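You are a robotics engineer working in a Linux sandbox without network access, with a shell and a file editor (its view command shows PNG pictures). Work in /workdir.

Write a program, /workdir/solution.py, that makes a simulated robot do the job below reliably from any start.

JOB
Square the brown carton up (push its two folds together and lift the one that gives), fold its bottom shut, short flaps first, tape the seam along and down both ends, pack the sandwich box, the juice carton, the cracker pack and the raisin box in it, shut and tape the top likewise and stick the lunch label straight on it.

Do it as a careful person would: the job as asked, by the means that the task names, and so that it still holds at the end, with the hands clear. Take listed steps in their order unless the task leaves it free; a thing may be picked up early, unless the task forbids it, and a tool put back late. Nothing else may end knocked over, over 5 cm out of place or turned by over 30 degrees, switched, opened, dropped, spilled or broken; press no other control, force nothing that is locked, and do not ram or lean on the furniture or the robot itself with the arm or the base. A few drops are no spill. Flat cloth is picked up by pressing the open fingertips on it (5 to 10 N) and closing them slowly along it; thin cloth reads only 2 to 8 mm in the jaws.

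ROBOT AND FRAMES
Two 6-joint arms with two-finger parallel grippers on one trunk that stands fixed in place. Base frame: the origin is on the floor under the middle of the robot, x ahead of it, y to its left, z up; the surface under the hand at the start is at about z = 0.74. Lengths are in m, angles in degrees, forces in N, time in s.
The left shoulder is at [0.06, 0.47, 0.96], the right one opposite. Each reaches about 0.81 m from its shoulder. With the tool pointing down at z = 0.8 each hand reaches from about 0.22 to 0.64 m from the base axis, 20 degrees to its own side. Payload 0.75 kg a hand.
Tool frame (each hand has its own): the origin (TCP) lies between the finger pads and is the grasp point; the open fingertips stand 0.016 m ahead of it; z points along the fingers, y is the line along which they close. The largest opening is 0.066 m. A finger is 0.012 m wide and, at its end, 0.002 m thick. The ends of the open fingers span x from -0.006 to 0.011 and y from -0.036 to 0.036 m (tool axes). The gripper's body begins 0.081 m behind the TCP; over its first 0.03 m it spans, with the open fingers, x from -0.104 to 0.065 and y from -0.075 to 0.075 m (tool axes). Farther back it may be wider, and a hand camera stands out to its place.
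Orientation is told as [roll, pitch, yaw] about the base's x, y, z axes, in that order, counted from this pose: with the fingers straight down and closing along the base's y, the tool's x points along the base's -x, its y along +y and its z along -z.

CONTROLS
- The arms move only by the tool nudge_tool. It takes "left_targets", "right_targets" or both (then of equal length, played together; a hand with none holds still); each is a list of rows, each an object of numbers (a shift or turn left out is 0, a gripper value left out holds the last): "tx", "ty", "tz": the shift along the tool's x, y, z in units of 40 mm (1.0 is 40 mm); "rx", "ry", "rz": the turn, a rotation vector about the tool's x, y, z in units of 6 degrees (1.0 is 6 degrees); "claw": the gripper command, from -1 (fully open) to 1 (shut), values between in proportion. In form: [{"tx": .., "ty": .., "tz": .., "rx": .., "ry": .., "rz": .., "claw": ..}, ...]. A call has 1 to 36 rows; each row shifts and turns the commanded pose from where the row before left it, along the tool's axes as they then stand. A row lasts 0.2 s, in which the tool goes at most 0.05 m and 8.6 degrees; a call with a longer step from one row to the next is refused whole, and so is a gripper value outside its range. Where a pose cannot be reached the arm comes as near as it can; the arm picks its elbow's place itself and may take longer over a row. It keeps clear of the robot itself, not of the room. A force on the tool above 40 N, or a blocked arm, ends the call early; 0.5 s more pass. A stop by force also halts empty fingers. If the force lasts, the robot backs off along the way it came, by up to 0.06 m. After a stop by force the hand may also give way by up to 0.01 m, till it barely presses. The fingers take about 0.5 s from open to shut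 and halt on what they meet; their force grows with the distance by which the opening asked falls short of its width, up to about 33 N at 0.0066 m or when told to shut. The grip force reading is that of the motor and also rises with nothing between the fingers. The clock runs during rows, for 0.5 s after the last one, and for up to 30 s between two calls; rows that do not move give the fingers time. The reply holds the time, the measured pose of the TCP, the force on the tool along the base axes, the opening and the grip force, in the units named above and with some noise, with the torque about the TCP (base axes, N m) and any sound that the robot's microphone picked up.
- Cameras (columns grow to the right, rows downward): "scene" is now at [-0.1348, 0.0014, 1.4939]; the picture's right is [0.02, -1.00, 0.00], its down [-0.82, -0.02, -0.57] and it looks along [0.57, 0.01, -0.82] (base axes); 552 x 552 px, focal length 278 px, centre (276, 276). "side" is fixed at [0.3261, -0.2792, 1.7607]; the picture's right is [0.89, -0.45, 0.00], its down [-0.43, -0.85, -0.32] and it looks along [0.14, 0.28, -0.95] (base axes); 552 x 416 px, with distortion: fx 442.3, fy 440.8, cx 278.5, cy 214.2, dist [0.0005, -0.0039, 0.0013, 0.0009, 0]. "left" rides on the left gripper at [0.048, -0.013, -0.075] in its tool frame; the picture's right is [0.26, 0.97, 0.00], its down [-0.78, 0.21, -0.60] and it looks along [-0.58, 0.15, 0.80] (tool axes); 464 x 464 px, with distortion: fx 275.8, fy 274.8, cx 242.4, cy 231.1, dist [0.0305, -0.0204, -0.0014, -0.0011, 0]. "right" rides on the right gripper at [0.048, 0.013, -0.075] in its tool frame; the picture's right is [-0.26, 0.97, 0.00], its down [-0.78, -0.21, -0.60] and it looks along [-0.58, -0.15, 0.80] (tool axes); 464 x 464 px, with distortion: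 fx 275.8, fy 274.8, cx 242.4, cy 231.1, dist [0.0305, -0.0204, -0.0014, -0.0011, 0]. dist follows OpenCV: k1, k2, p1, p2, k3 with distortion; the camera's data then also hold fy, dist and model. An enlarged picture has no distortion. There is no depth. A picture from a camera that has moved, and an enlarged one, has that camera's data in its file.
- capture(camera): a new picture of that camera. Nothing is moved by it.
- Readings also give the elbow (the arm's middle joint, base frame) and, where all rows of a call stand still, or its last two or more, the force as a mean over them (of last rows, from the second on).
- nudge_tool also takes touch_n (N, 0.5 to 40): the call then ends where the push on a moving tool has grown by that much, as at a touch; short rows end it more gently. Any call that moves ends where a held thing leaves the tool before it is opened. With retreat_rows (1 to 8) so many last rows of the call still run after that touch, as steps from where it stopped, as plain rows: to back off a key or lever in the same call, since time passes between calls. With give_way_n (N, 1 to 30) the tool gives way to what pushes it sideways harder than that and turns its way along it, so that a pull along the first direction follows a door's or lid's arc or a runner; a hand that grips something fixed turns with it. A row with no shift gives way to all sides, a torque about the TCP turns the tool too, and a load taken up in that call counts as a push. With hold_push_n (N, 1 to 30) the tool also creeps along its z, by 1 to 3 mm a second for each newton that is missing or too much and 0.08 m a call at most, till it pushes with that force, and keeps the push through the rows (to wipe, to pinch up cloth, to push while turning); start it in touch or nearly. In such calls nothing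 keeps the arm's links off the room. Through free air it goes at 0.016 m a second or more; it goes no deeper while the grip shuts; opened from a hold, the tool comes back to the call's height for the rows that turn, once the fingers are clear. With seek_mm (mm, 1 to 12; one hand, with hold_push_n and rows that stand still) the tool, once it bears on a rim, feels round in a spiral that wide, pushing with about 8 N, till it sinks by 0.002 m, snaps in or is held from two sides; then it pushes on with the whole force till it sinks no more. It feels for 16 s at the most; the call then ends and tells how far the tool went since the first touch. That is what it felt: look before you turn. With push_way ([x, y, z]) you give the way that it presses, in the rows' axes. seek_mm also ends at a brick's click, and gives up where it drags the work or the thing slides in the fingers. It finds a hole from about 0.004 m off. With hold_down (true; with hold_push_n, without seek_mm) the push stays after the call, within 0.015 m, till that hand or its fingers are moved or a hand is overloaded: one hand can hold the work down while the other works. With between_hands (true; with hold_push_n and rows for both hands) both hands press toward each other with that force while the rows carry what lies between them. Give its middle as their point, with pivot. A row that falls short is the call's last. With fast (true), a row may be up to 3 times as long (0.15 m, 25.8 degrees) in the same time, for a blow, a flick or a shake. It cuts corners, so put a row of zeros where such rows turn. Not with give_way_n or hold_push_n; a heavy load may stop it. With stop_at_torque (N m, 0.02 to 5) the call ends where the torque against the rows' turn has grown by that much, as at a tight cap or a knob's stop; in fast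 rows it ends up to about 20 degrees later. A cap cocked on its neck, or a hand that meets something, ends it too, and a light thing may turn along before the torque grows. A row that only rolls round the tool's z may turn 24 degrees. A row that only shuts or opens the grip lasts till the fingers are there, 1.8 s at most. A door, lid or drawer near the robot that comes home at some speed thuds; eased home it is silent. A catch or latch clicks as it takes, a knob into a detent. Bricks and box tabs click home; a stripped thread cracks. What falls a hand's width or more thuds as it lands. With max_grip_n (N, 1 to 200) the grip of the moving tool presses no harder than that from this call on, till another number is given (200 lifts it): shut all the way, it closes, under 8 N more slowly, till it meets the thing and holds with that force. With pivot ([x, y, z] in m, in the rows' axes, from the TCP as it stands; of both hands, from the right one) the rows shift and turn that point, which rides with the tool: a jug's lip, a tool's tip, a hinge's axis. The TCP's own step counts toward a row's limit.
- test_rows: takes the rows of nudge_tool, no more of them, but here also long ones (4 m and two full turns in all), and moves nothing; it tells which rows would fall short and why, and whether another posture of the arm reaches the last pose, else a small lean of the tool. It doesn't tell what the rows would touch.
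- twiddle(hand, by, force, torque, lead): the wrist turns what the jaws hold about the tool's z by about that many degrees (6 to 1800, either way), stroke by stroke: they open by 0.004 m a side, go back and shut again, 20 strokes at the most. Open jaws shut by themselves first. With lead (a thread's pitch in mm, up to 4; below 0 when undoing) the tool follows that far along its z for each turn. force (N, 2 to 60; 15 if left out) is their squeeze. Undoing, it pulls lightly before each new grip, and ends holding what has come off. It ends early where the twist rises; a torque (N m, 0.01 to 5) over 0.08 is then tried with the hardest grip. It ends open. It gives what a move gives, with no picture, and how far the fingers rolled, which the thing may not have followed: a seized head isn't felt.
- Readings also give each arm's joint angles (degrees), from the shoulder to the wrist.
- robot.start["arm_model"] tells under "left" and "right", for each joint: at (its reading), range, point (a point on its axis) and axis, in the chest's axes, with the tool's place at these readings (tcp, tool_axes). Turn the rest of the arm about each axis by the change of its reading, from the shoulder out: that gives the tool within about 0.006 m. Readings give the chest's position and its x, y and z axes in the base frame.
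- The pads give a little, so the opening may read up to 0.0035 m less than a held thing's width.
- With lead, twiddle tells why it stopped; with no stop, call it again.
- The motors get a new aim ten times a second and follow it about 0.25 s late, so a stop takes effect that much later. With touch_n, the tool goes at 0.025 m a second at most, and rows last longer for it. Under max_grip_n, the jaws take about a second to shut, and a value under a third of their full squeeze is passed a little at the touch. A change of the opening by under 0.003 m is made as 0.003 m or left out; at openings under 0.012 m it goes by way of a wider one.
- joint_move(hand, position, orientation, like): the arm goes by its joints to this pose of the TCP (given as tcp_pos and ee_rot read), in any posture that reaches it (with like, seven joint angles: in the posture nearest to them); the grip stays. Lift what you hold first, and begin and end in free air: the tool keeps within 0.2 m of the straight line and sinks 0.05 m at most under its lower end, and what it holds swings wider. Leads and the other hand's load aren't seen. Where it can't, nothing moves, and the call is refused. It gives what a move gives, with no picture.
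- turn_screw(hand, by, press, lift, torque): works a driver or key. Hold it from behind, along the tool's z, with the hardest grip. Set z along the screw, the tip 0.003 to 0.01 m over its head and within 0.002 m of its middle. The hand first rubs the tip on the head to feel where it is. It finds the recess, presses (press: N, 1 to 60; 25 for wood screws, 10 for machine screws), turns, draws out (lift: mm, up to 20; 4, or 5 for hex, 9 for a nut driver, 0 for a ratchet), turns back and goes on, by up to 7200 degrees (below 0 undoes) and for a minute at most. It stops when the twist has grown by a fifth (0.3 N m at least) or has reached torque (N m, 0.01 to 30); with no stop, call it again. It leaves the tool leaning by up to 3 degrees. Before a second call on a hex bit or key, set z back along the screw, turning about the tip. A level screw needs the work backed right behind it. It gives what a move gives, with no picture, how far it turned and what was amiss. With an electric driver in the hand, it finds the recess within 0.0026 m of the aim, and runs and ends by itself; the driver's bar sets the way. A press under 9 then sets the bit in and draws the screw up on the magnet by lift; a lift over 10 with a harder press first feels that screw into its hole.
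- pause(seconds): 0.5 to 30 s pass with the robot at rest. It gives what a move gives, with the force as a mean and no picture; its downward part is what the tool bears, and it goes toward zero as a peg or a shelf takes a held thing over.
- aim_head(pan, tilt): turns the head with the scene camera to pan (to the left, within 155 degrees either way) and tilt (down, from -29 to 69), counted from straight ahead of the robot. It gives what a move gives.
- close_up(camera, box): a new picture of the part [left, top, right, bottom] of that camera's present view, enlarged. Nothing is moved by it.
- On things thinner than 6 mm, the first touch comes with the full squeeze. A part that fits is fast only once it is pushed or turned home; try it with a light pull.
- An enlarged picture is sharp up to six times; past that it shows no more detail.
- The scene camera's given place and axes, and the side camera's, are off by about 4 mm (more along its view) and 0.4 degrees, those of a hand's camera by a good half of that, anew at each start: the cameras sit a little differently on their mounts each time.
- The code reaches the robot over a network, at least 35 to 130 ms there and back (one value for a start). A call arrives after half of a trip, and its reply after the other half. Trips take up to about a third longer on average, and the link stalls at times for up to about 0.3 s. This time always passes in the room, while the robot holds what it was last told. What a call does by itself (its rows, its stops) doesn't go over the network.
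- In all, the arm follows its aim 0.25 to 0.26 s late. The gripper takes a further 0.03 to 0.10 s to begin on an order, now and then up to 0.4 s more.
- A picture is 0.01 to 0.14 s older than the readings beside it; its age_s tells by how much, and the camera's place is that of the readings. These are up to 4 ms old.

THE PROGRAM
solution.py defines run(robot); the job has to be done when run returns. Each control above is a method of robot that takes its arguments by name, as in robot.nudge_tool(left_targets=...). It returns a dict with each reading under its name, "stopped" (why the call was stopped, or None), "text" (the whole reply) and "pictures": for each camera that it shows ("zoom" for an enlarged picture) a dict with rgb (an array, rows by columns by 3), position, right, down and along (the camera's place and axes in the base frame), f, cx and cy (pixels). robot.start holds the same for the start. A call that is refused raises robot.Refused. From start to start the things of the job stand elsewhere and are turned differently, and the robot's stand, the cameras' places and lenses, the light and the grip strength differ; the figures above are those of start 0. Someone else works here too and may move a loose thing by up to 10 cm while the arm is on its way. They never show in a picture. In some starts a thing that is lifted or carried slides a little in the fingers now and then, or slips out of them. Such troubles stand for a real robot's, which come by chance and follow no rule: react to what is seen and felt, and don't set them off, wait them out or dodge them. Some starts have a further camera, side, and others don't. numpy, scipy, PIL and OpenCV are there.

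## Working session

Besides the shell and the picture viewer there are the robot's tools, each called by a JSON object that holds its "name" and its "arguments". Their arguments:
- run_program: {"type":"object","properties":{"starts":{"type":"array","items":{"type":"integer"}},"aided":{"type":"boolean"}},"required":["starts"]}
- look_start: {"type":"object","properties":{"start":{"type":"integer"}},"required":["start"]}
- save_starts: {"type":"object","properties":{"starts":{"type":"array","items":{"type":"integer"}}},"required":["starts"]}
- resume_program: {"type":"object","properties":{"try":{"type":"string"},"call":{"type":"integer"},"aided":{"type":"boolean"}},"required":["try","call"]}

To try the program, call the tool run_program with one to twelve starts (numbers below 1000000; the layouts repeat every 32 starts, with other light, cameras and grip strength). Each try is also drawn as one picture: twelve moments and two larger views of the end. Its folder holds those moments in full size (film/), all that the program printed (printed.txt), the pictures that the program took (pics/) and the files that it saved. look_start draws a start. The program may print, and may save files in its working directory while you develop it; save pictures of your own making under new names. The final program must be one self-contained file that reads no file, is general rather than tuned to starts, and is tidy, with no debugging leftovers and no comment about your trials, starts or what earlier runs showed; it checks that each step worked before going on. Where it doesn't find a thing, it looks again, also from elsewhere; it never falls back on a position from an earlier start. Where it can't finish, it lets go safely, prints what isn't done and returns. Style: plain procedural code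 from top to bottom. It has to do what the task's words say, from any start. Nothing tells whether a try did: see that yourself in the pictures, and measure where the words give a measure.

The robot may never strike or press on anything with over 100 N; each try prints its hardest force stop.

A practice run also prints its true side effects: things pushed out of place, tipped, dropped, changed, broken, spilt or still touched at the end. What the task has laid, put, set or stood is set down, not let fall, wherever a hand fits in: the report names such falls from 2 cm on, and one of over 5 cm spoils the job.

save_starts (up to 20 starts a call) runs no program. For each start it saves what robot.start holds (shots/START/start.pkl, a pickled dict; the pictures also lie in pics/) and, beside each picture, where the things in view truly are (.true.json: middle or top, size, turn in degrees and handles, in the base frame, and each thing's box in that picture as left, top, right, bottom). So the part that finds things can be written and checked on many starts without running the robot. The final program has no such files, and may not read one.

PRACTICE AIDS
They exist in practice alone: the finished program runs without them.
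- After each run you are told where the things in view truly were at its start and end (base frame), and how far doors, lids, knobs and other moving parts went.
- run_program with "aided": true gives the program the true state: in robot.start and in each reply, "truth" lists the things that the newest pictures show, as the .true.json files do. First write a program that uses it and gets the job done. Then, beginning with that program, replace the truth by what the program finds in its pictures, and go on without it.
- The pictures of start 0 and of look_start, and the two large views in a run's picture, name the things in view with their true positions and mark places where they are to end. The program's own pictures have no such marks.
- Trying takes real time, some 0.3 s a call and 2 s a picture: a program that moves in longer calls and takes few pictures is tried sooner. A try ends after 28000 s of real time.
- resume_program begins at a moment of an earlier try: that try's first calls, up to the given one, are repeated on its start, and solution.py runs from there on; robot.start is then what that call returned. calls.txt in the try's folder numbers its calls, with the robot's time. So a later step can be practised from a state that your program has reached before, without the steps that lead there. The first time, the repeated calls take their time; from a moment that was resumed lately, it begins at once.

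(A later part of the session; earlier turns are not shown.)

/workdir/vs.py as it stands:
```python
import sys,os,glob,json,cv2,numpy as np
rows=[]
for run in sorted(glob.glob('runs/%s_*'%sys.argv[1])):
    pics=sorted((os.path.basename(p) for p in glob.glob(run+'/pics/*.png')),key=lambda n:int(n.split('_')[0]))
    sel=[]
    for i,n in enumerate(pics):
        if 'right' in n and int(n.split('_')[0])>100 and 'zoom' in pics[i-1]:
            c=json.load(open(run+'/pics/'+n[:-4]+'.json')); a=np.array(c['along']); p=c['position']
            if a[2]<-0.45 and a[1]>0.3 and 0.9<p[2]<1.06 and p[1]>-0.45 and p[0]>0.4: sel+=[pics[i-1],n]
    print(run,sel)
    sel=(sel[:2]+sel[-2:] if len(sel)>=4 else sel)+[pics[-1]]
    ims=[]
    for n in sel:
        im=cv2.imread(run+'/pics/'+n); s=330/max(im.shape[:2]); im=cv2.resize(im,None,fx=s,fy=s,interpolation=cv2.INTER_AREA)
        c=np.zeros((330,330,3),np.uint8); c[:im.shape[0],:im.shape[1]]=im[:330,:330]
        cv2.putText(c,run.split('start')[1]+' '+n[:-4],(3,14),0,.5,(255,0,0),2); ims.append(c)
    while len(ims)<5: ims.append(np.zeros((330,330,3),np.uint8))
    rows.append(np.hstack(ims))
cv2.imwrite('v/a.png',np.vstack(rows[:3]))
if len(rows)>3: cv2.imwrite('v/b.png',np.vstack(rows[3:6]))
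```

{"name": "run_program", "arguments": {"starts": [32016,32050,32084,32117,32150,32184]}}

```text
start 32016: the program ran to its end; ended at 1034 s after 527 calls; force stops 0; side effects: none; picture: runs/132_start32016/film.png
truly, at the start (base frame, m): brown carton middle [0.447, 0.056, 0.742], turned -86.0 degrees; sandwich box middle [0.348, 0.345, 0.764], turned 69.0 degrees; brown carton inside top [0.402, 0.053, 0.819], turned -86.0 degrees; juice carton middle [0.421, 0.317, 0.763], turned 69.0 degrees; cracker pack middle [0.489, 0.29, 0.758], turned 69.0 degrees; raisin box middle [0.554, 0.265, 0.755], turned 69.0 degrees; lunch label middle [0.496, -0.302, 0.815], turned -85.0 degrees; brown carton back bottom flap middle [0.368, -0.1, 0.751], turned to 0.2 degrees (shut 90.0, open 0.0); lunch tray middle [0.449, 0.306, 0.745], turned 69.0 degrees; brown carton front bottom flap middle [0.358, 0.05, 0.742], turned to 0.0 degrees (shut 90.0, open 0.0); brown carton left bottom flap middle [0.36, 0.08, 0.749], turned to 0.0 degrees (shut 90.0, open 0.0); brown carton back wall middle [0.457, -0.094, 0.751], turned to 178.0 degrees (shut 90.0, open 0.0); brown carton left wall middle [0.445, 0.086, 0.749], turned to 2.0 degrees (shut 90.0, open 0.0); brown carton left top flap middle [0.53, 0.092, 0.749], turned to 0.0 degrees (shut 90.0, open 0.0); brown carton back top flap middle [0.546, -0.088, 0.751], turned to 0.0 degrees (shut 90.0, open 0.0); brown carton front top flap middle [0.536, 0.062, 0.742], turned to 0.0 degrees (shut 90.0, open 0.0)
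truly, at the end (base frame, m): brown carton middle [0.387, 0.018, 0.792], turned -29.0 degrees; sandwich box middle [0.299, -0.01, 0.767], turned 60.0 degrees; brown carton inside top [0.349, -0.049, 0.748], turned -29.0 degrees; juice carton middle [0.411, -0.073, 0.766], turned 60.0 degrees; cracker pack middle [0.361, -0.036, 0.757], turned 61.0 degrees; raisin box middle [0.37, -0.026, 0.782], turned -120.0 degrees; lunch label middle [0.349, -0.071, 0.845], turned -118.0 degrees; red tape gun middle [0.311, -0.332, 0.769], turned -78.0 degrees; lunch tray middle [0.449, 0.306, 0.745], turned 69.0 degrees; brown carton back wall middle [0.314, -0.118, 0.792], turned to 91.1 degrees (shut 90.0, open 0.0); brown carton back top flap middle [0.333, -0.084, 0.843], turned to 90.3 degrees (shut 90.0, open 0.0); label feeder middle [0.522, -0.299, 0.777], turned -85.0 degrees
truly, parts that move: brown carton back bottom flap turns from 90 (shut) to 0 (open) degrees: 0.2 at the start, 0.2 to 90.4 on the way, 90 at the end; brown carton front bottom flap turns from 90 (shut) to 0 (open) degrees: 0 at the start, -1.3 to 90.3 on the way, 90 at the end; brown carton left bottom flap turns from 90 (shut) to 0 (open) degrees: 0 at the start, 0 to 131 on the way, 89.7 at the end; brown carton back wall turns from 90 (shut) to 0 (open) degrees: 178 at the start, 45 to 178 on the way, 91.1 at the end; brown carton left wall turns from 90 (shut) to 0 (open) degrees: 2 at the start, 2 to 135 on the way, 88.9 at the end; brown carton left top flap turns from 90 (shut) to 0 (open) degrees: 0 at the start, 0 to 122.5 on the way, 90 at the end; brown carton back top flap turns from 90 (shut) to 0 (open) degrees: 0 at the start, -2.1 to 90.3 on the way, 90.3 at the end; brown carton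 front top flap turns from 90 (shut) to 0 (open) degrees: 0 at the start, 0 to 90.4 on the way, 90.2 at the end
The carton is packed, taped and labelled.

start 32050: the program ran to its end; ended at 1080 s after 564 calls; force stops 0; side effects: none; picture: runs/132_start32050/film.png
truly, at the start (base frame, m): brown carton middle [0.414, 0.075, 0.742], turned -87.0 degrees; sandwich box middle [0.561, 0.315, 0.764], turned -91.0 degrees; brown carton inside top [0.369, 0.073, 0.818], turned -87.0 degrees; juice carton middle [0.483, 0.316, 0.763], turned -91.0 degrees; cracker pack middle [0.41, 0.317, 0.758], turned -91.0 degrees; raisin box middle [0.34, 0.318, 0.755], turned -91.0 degrees; lunch label middle [0.517, -0.26, 0.815], turned -97.0 degrees; brown carton back bottom flap middle [0.332, -0.079, 0.751], turned to 0.0 degrees (shut 90.0, open 0.0); brown carton front bottom flap middle [0.325, 0.071, 0.742], turned to 0.0 degrees (shut 90.0, open 0.0); brown carton left bottom flap middle [0.328, 0.101, 0.748], turned to 0.0 degrees (shut 90.0, open 0.0); brown carton back wall middle [0.421, -0.075, 0.751], turned to 178.0 degrees (shut 90.0, open 0.0); brown carton left wall middle [0.412, 0.105, 0.748], turned to 2.0 degrees (shut 90.0, open 0.0); lunch tray middle [0.453, 0.317, 0.745], turned -91.0 degrees; brown carton back top flap middle [0.51, -0.071, 0.751], turned to 0.0 degrees (shut 90.0, open 0.0); brown carton front top flap middle [0.503, 0.079, 0.742], turned to 0.0 degrees (shut 90.0, open 0.0); brown carton left top flap middle [0.497, 0.109, 0.748], turned to 0.0 degrees (shut 90.0, open 0.0)
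truly, at the end (base frame, m): brown carton middle [0.394, 0.009, 0.792], turned -29.0 degrees; sandwich box middle [0.306, -0.02, 0.767], turned -121.0 degrees; juice carton middle [0.415, -0.082, 0.766], turned -120.0 degrees; cracker pack middle [0.365, -0.049, 0.757], turned -120.0 degrees; raisin box middle [0.377, -0.03, 0.782], turned -121.0 degrees; lunch label middle [0.348, -0.077, 0.845], turned -119.0 degrees; red tape gun middle [0.368, -0.321, 0.769], turned -95.0 degrees; brown carton back wall middle [0.324, -0.128, 0.792], turned to 92.2 degrees (shut 90.0, open 0.0); brown carton back top flap middle [0.343, -0.095, 0.843], turned to 90.1 degrees (shut 90.0, open 0.0); lunch tray middle [0.453, 0.317, 0.745], turned -91.0 degrees
truly, parts that move: brown carton back bottom flap turns from 90 (shut) to 0 (open) degrees: 0 at the start, 0 to 90.4 on the way, 90 at the end; brown carton front bottom flap turns from 90 (shut) to 0 (open) degrees: 0 at the start, -1.4 to 90.3 on the way, 90 at the end; brown carton left bottom flap turns from 90 (shut) to 0 (open) degrees: 0 at the start, 0 to 133.6 on the way, 89.7 at the end; brown carton back wall turns from 90 (shut) to 0 (open) degrees: 178 at the start, 45 to 178 on the way, 92.2 at the end; brown carton left wall turns from 90 (shut) to 0 (open) degrees: 2 at the start, 2 to 135 on the way, 87.8 at the end; brown carton back top flap turns from 90 (shut) to 0 (open) degrees: 0 at the start, -1.4 to 90.3 on the way, 90.1 at the end; brown carton front top flap turns from 90 (shut) to 0 (open) degrees: 0 at the start, -0.9 to 90.3 on the way, 90.2 at the end; brown carton left top flap turns from 90 (shut) to 0 (open) degrees: 0 at the start, 0 to 123.1 on the way, 89.9 at the end
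Starting the step anew, since the cracker pack has been moved.
Starting the step anew, since the raisin box has been moved.
Starting the step anew, since a move was cut short (stopped in row 7 (right hand): the held thing left the tool).
The carton is packed, taped and labelled.

start 32084: the program ran to its end; ended at 1040 s after 544 calls; force stops 0; side effects: none; picture: runs/132_start32084/film.png
truly, at the start (base frame, m): brown carton middle [0.423, -0.022, 0.742], turned -77.0 degrees; sandwich box middle [0.465, 0.404, 0.764], turned 5.0 degrees; brown carton inside top [0.38, -0.032, 0.818], turned -77.0 degrees; juice carton middle [0.472, 0.326, 0.763], turned 5.0 degrees; cracker pack middle [0.479, 0.254, 0.758], turned 5.0 degrees; raisin box middle [0.485, 0.184, 0.755], turned 5.0 degrees; lunch label middle [0.521, -0.388, 0.815], turned -107.0 degrees; lunch tray middle [0.475, 0.297, 0.745], turned 5.0 degrees; brown carton left bottom flap middle [0.333, -0.012, 0.748], turned to 0.0 degrees (shut 90.0, open 0.0); brown carton front bottom flap middle [0.336, -0.043, 0.742], turned to 0.0 degrees (shut 90.0, open 0.0); brown carton back bottom flap middle [0.371, -0.188, 0.751], turned to 0.0 degrees (shut 90.0, open 0.0); brown carton left wall middle [0.416, 0.007, 0.748], turned to 2.0 degrees (shut 90.0, open 0.0); brown carton left top flap middle [0.499, 0.026, 0.748], turned to 0.0 degrees (shut 90.0, open 0.0); brown carton back wall middle [0.457, -0.168, 0.751], turned to 178.0 degrees (shut 90.0, open 0.0); brown carton front top flap middle [0.509, -0.002, 0.742], turned to 0.0 degrees (shut 90.0, open 0.0); brown carton back top flap middle [0.544, -0.148, 0.751], turned to 0.0 degrees (shut 90.0, open 0.0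)
truly, at the end (base frame, m): brown carton middle [0.377, 0.022, 0.792], turned -29.0 degrees; sandwich box middle [0.288, -0.014, 0.767], turned 59.0 degrees; brown carton inside top [0.339, -0.045, 0.748], turned -29.0 degrees; juice carton middle [0.388, -0.087, 0.766], turned 60.0 degrees; raisin box middle [0.357, -0.018, 0.782], turned 60.0 degrees; lunch label middle [0.334, -0.066, 0.845], turned -119.0 degrees; red tape gun middle [0.352, -0.423, 0.769], turned -92.0 degrees; brown carton back wall middle [0.307, -0.115, 0.792], turned to 92.4 degrees (shut 90.0, open 0.0); brown carton back top flap middle [0.326, -0.082, 0.843], turned to 90.1 degrees (shut 90.0, open 0.0); lunch tray middle [0.475, 0.297, 0.745], turned 5.0 degrees
truly, parts that move: brown carton left bottom flap turns from 90 (shut) to 0 (open) degrees: 0 at the start, 0 to 134.2 on the way, 89.7 at the end; brown carton front bottom flap turns from 90 (shut) to 0 (open) degrees: 0 at the start, -1.8 to 90.3 on the way, 90 at the end; brown carton back bottom flap turns from 90 (shut) to 0 (open) degrees: 0 at the start, 0 to 90.3 on the way, 90 at the end; brown carton left wall turns from 90 (shut) to 0 (open) degrees: 2 at the start, 2 to 135 on the way, 87.6 at the end; brown carton left top flap turns from 90 (shut) to 0 (open) degrees: 0 at the start, 0 to 122.8 on the way, 89.9 at the end; brown carton back wall turns from 90 (shut) to 0 (open) degrees: 178 at the start, 45 to 178 on the way, 92.4 at the end; brown carton front top flap turns from 90 (shut) to 0 (open) degrees: 0 at the start, 0 to 90.3 on the way, 90.2 at the end; brown carton back top flap turns from 90 (shut) to 0 (open) degrees: 0 at the start, -2.2 to 90.3 on the way, 90.1 at the end
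Starting the step anew, since the raisin box has been moved.
The carton is packed, taped and labelled.

start 32117: the program ran to its end; ended at 985 s after 517 calls; force stops 0; side effects: none; picture: runs/132_start32117/film.png
truly, at the start (base frame, m): brown carton middle [0.462, 0.033, 0.742], turned -107.0 degrees; sandwich box middle [0.397, 0.268, 0.764], turned 147.0 degrees; brown carton inside top [0.419, 0.046, 0.818], turned -107.0 degrees; juice carton middle [0.44, 0.333, 0.763], turned 147.0 degrees; cracker pack middle [0.479, 0.394, 0.758], turned 147.0 degrees; raisin box middle [0.518, 0.453, 0.755], turned 147.0 degrees; lunch label middle [0.525, -0.31, 0.815], turned -115.0 degrees; lunch tray middle [0.456, 0.358, 0.745], turned 147.0 degrees; brown carton back bottom flap middle [0.333, -0.085, 0.751], turned to 0.0 degrees (shut 90.0, open 0.0); brown carton back wall middle [0.418, -0.111, 0.751], turned to 178.0 degrees (shut 90.0, open 0.0); brown carton front bottom flap middle [0.377, 0.059, 0.742], turned to 0.0 degrees (shut 90.0, open 0.0); brown carton left bottom flap middle [0.389, 0.086, 0.748], turned to 0.0 degrees (shut 90.0, open 0.0); brown carton left wall middle [0.471, 0.062, 0.748], turned to 2.0 degrees (shut 90.0, open 0.0); brown carton back top flap middle [0.503, -0.137, 0.751], turned to 0.0 degrees (shut 90.0, open 0.0); teal t-shirt middle [0.757, 0.459, 0.788], its own corners (two of the hem, then the upper outer ends) [[0.766, 0.365, 0.748], [0.739, 0.469, 0.746], [0.886, 0.378, 0.756], [0.698, 0.39, 0.745]], the middle of its top edge [0.79, 0.569, 0.749], 12% lying open; brown carton front top flap middle [0.547, 0.007, 0.742], turned to 0.0 degrees (shut 90.0, open 0.0)
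truly, at the end (base frame, m): brown carton middle [0.399, 0.022, 0.792], turned -29.0 degrees; sandwich box middle [0.308, -0.007, 0.767], turned -119.0 degrees; brown carton inside top [0.362, -0.045, 0.748], turned -29.0 degrees; juice carton middle [0.418, -0.067, 0.766], turned -116.0 degrees; cracker pack middle [0.365, -0.037, 0.757], turned -120.0 degrees; raisin box middle [0.375, -0.016, 0.782], turned -119.0 degrees; lunch label middle [0.354, -0.064, 0.845], turned -118.0 degrees; red tape gun middle [0.333, -0.356, 0.769], turned -93.0 degrees; lunch tray middle [0.456, 0.358, 0.745], turned 147.0 degrees; brown carton back wall middle [0.328, -0.114, 0.792], turned to 91.3 degrees (shut 90.0, open 0.0); brown carton back top flap middle [0.346, -0.081, 0.843], turned to 90.1 degrees (shut 90.0, open 0.0)
truly, parts that move: brown carton back bottom flap turns from 90 (shut) to 0 (open) degrees: 0 at the start, 0 to 90.3 on the way, 90 at the end; brown carton back wall turns from 90 (shut) to 0 (open) degrees: 178 at the start, 45 to 178 on the way, 91.3 at the end; brown carton front bottom flap turns from 90 (shut) to 0 (open) degrees: 0 at the start, -1.3 to 90.3 on the way, 90 at the end; brown carton left bottom flap turns from 90 (shut) to 0 (open) degrees: 0 at the start, 0 to 134.4 on the way, 89.7 at the end; brown carton left wall turns from 90 (shut) to 0 (open) degrees: 2 at the start, 2 to 135 on the way, 88.7 at the end; brown carton back top flap turns from 90 (shut) to 0 (open) degrees: 0 at the start, -4.8 to 90.3 on the way, 90.1 at the end; brown carton front top flap turns from 90 (shut) to 0 (open) degrees: 0 at the start, 0 to 90.3 on the way, 90.2 at the end; brown carton left top flap turns from 90 (shut) to 0 (open) degrees: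 0 at the start, 0 to 126.8 on the way, 89.9 at the end
The carton is packed, taped and labelled.

start 32150: the program ran to its end; ended at 985 s after 517 calls; force stops 0; side effects: none; picture: runs/132_start32150/film.png
truly, at the start (base frame, m): brown carton middle [0.441, 0.053, 0.742], turned -97.0 degrees; sandwich box middle [0.576, 0.324, 0.764], turned -90.0 degrees; brown carton inside top [0.397, 0.059, 0.818], turned -97.0 degrees; juice carton middle [0.498, 0.324, 0.763], turned -90.0 degrees; cracker pack middle [0.425, 0.325, 0.758], turned -90.0 degrees; raisin box middle [0.355, 0.326, 0.755], turned -90.0 degrees; lunch label middle [0.515, -0.301, 0.815], turned -121.0 degrees; brown carton back bottom flap middle [0.335, -0.085, 0.751], turned to 0.0 degrees (shut 90.0, open 0.0); brown carton back wall middle [0.423, -0.096, 0.751], turned to 178.0 degrees (shut 90.0, open 0.0); brown carton left bottom flap middle [0.361, 0.093, 0.748], turned to 0.0 degrees (shut 90.0, open 0.0); brown carton front bottom flap middle [0.353, 0.064, 0.742], turned to 0.0 degrees (shut 90.0, open 0.0); lunch tray middle [0.468, 0.325, 0.745], turned -90.0 degrees; brown carton left wall middle [0.445, 0.083, 0.748], turned to 2.0 degrees (shut 90.0, open 0.0); brown carton back top flap middle [0.511, -0.106, 0.751], turned to 0.0 degrees (shut 90.0, open 0.0); brown carton front top flap middle [0.529, 0.042, 0.742], turned to 0.0 degrees (shut 90.0, open 0.0); brown carton left top flap middle [0.529, 0.073, 0.748], turned to 0.0 degrees (shut 90.0, open 0.0)
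truly, at the end (base frame, m): brown carton middle [0.368, 0.023, 0.792], turned -26.0 degrees; sandwich box middle [0.279, -0.016, 0.767], turned -115.0 degrees; juice carton middle [0.394, -0.07, 0.766], turned -117.0 degrees; cracker pack middle [0.341, -0.039, 0.757], turned -115.0 degrees; raisin box middle [0.351, -0.02, 0.782], turned -115.0 degrees; lunch label middle [0.333, -0.071, 0.845], turned -115.0 degrees; red tape gun middle [0.344, -0.355, 0.769], turned -94.0 degrees; brown carton back wall middle [0.306, -0.118, 0.792], turned to 92.2 degrees (shut 90.0, open 0.0); brown carton back top flap middle [0.323, -0.084, 0.843], turned to 90.2 degrees (shut 90.0, open 0.0); lunch tray middle [0.468, 0.325, 0.745], turned -90.0 degrees; label feeder middle [0.537, -0.314, 0.777], turned -121.0 degrees
truly, parts that move: brown carton back bottom flap turns from 90 (shut) to 0 (open) degrees: 0 at the start, 0 to 90.4 on the way, 90 at the end; brown carton back wall turns from 90 (shut) to 0 (open) degrees: 178 at the start, 45 to 178 on the way, 92.2 at the end; brown carton left bottom flap turns from 90 (shut) to 0 (open) degrees: 0 at the start, 0 to 132.6 on the way, 89.7 at the end; brown carton front bottom flap turns from 90 (shut) to 0 (open) degrees: 0 at the start, -1.9 to 90.3 on the way, 90 at the end; brown carton left wall turns from 90 (shut) to 0 (open) degrees: 2 at the start, 2 to 135 on the way, 87.8 at the end; brown carton back top flap turns from 90 (shut) to 0 (open) degrees: 0 at the start, -1.4 to 90.3 on the way, 90.2 at the end; brown carton front top flap turns from 90 (shut) to 0 (open) degrees: 0 at the start, 0 to 90.3 on the way, 90.2 at the end; brown carton left top flap turns from 90 (shut) to 0 (open) degrees: 0 at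 the start, 0 to 122.9 on the way, 89.9 at the end
The carton is packed, taped and labelled.

start 32184: the program ran to its end; ended at 1097 s after 552 calls; force stops 0; side effects: none; picture: runs/132_start32184/film.png
truly, at the start (base frame, m): brown carton middle [0.445, 0.101, 0.742], turned -93.0 degrees; sandwich box middle [0.569, 0.354, 0.764], turned -89.0 degrees; brown carton inside top [0.401, 0.104, 0.818], turned -93.0 degrees; juice carton middle [0.491, 0.352, 0.763], turned -89.0 degrees; cracker pack middle [0.418, 0.351, 0.758], turned -89.0 degrees; raisin box middle [0.348, 0.35, 0.755], turned -89.0 degrees; lunch label middle [0.502, -0.318, 0.815], turned -74.0 degrees; lunch tray middle [0.461, 0.352, 0.745], turned -89.0 degrees; brown carton back bottom flap middle [0.348, -0.044, 0.751], turned to 0.0 degrees (shut 90.0, open 0.0); brown carton front bottom flap middle [0.356, 0.106, 0.742], turned to 0.0 degrees (shut 90.0, open 0.0); brown carton back wall middle [0.436, -0.049, 0.751], turned to 178.0 degrees (shut 90.0, open 0.0); brown carton left wall middle [0.447, 0.131, 0.748], turned to 2.0 degrees (shut 90.0, open 0.0); brown carton left bottom flap middle [0.362, 0.136, 0.748], turned to 0.0 degrees (shut 90.0, open 0.0); brown carton left top flap middle [0.532, 0.126, 0.748], turned to 0.0 degrees (shut 90.0, open 0.0); brown carton front top flap middle [0.534, 0.096, 0.742], turned to 0.0 degrees (shut 90.0, open 0.0); brown carton back top flap middle [0.525, -0.054, 0.751], turned to 0.0 degrees (shut 90.0, open 0.0)
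truly, at the end (base frame, m): brown carton middle [0.379, 0.008, 0.792], turned -28.0 degrees; sandwich box middle [0.286, -0.024, 0.767], turned 63.0 degrees; brown carton inside top [0.343, -0.06, 0.748], turned -28.0 degrees; juice carton middle [0.397, -0.086, 0.766], turned -118.0 degrees; cracker pack middle [0.346, -0.051, 0.757], turned 59.0 degrees; raisin box middle [0.359, -0.029, 0.782], turned 62.0 degrees; lunch label middle [0.339, -0.081, 0.845], turned -118.0 degrees; red tape gun middle [0.364, -0.359, 0.769], turned -92.0 degrees; lunch tray middle [0.461, 0.352, 0.745], turned -89.0 degrees; brown carton back wall middle [0.311, -0.13, 0.792], turned to 92.4 degrees (shut 90.0, open 0.0); brown carton back top flap middle [0.33, -0.097, 0.843], turned to 90.1 degrees (shut 90.0, open 0.0)
truly, parts that move: brown carton back bottom flap turns from 90 (shut) to 0 (open) degrees: 0 at the start, 0 to 90.4 on the way, 90 at the end; brown carton front bottom flap turns from 90 (shut) to 0 (open) degrees: 0 at the start, -1.3 to 90.3 on the way, 90 at the end; brown carton back wall turns from 90 (shut) to 0 (open) degrees: 178 at the start, 45 to 178 on the way, 92.4 at the end; brown carton left wall turns from 90 (shut) to 0 (open) degrees: 2 at the start, 2 to 135 on the way, 87.6 at the end; brown carton left bottom flap turns from 90 (shut) to 0 (open) degrees: 0 at the start, 0 to 134.4 on the way, 89.7 at the end; brown carton left top flap turns from 90 (shut) to 0 (open) degrees: 0 at the start, 0 to 123.6 on the way, 89.9 at the end; brown carton front top flap turns from 90 (shut) to 0 (open) degrees: 0 at the start, -0.1 to 90.3 on the way, 90.2 at the end; brown carton back top flap turns from 90 (shut) to 0 (open) degrees: 0 at the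 start, -1.4 to 90.3 on the way, 90.1 at the end
Starting the step anew, since the tape gun has slid in the fingers.
The carton is packed, taped and labelled.
```

```bash
cd /workdir && python3 vs.py 132
```

```text
runs/132_start32016 ['284_zoom.png', '286_right.png', '525_zoom.png', '527_right.png']
runs/132_start32050 ['275_zoom.png', '277_right.png', '562_zoom.png', '564_right.png']
runs/132_start32084 ['290_zoom.png', '292_right.png', '542_zoom.png', '544_right.png']
runs/132_start32117 ['274_zoom.png', '276_right.png', '512_zoom.png', '514_right.png']
runs/132_start32150 ['277_zoom.png', '279_right.png', '515_zoom.png', '517_right.png']
runs/132_start32184 ['311_zoom.png', '313_right.png', '548_zoom.png', '550_right.png']
```

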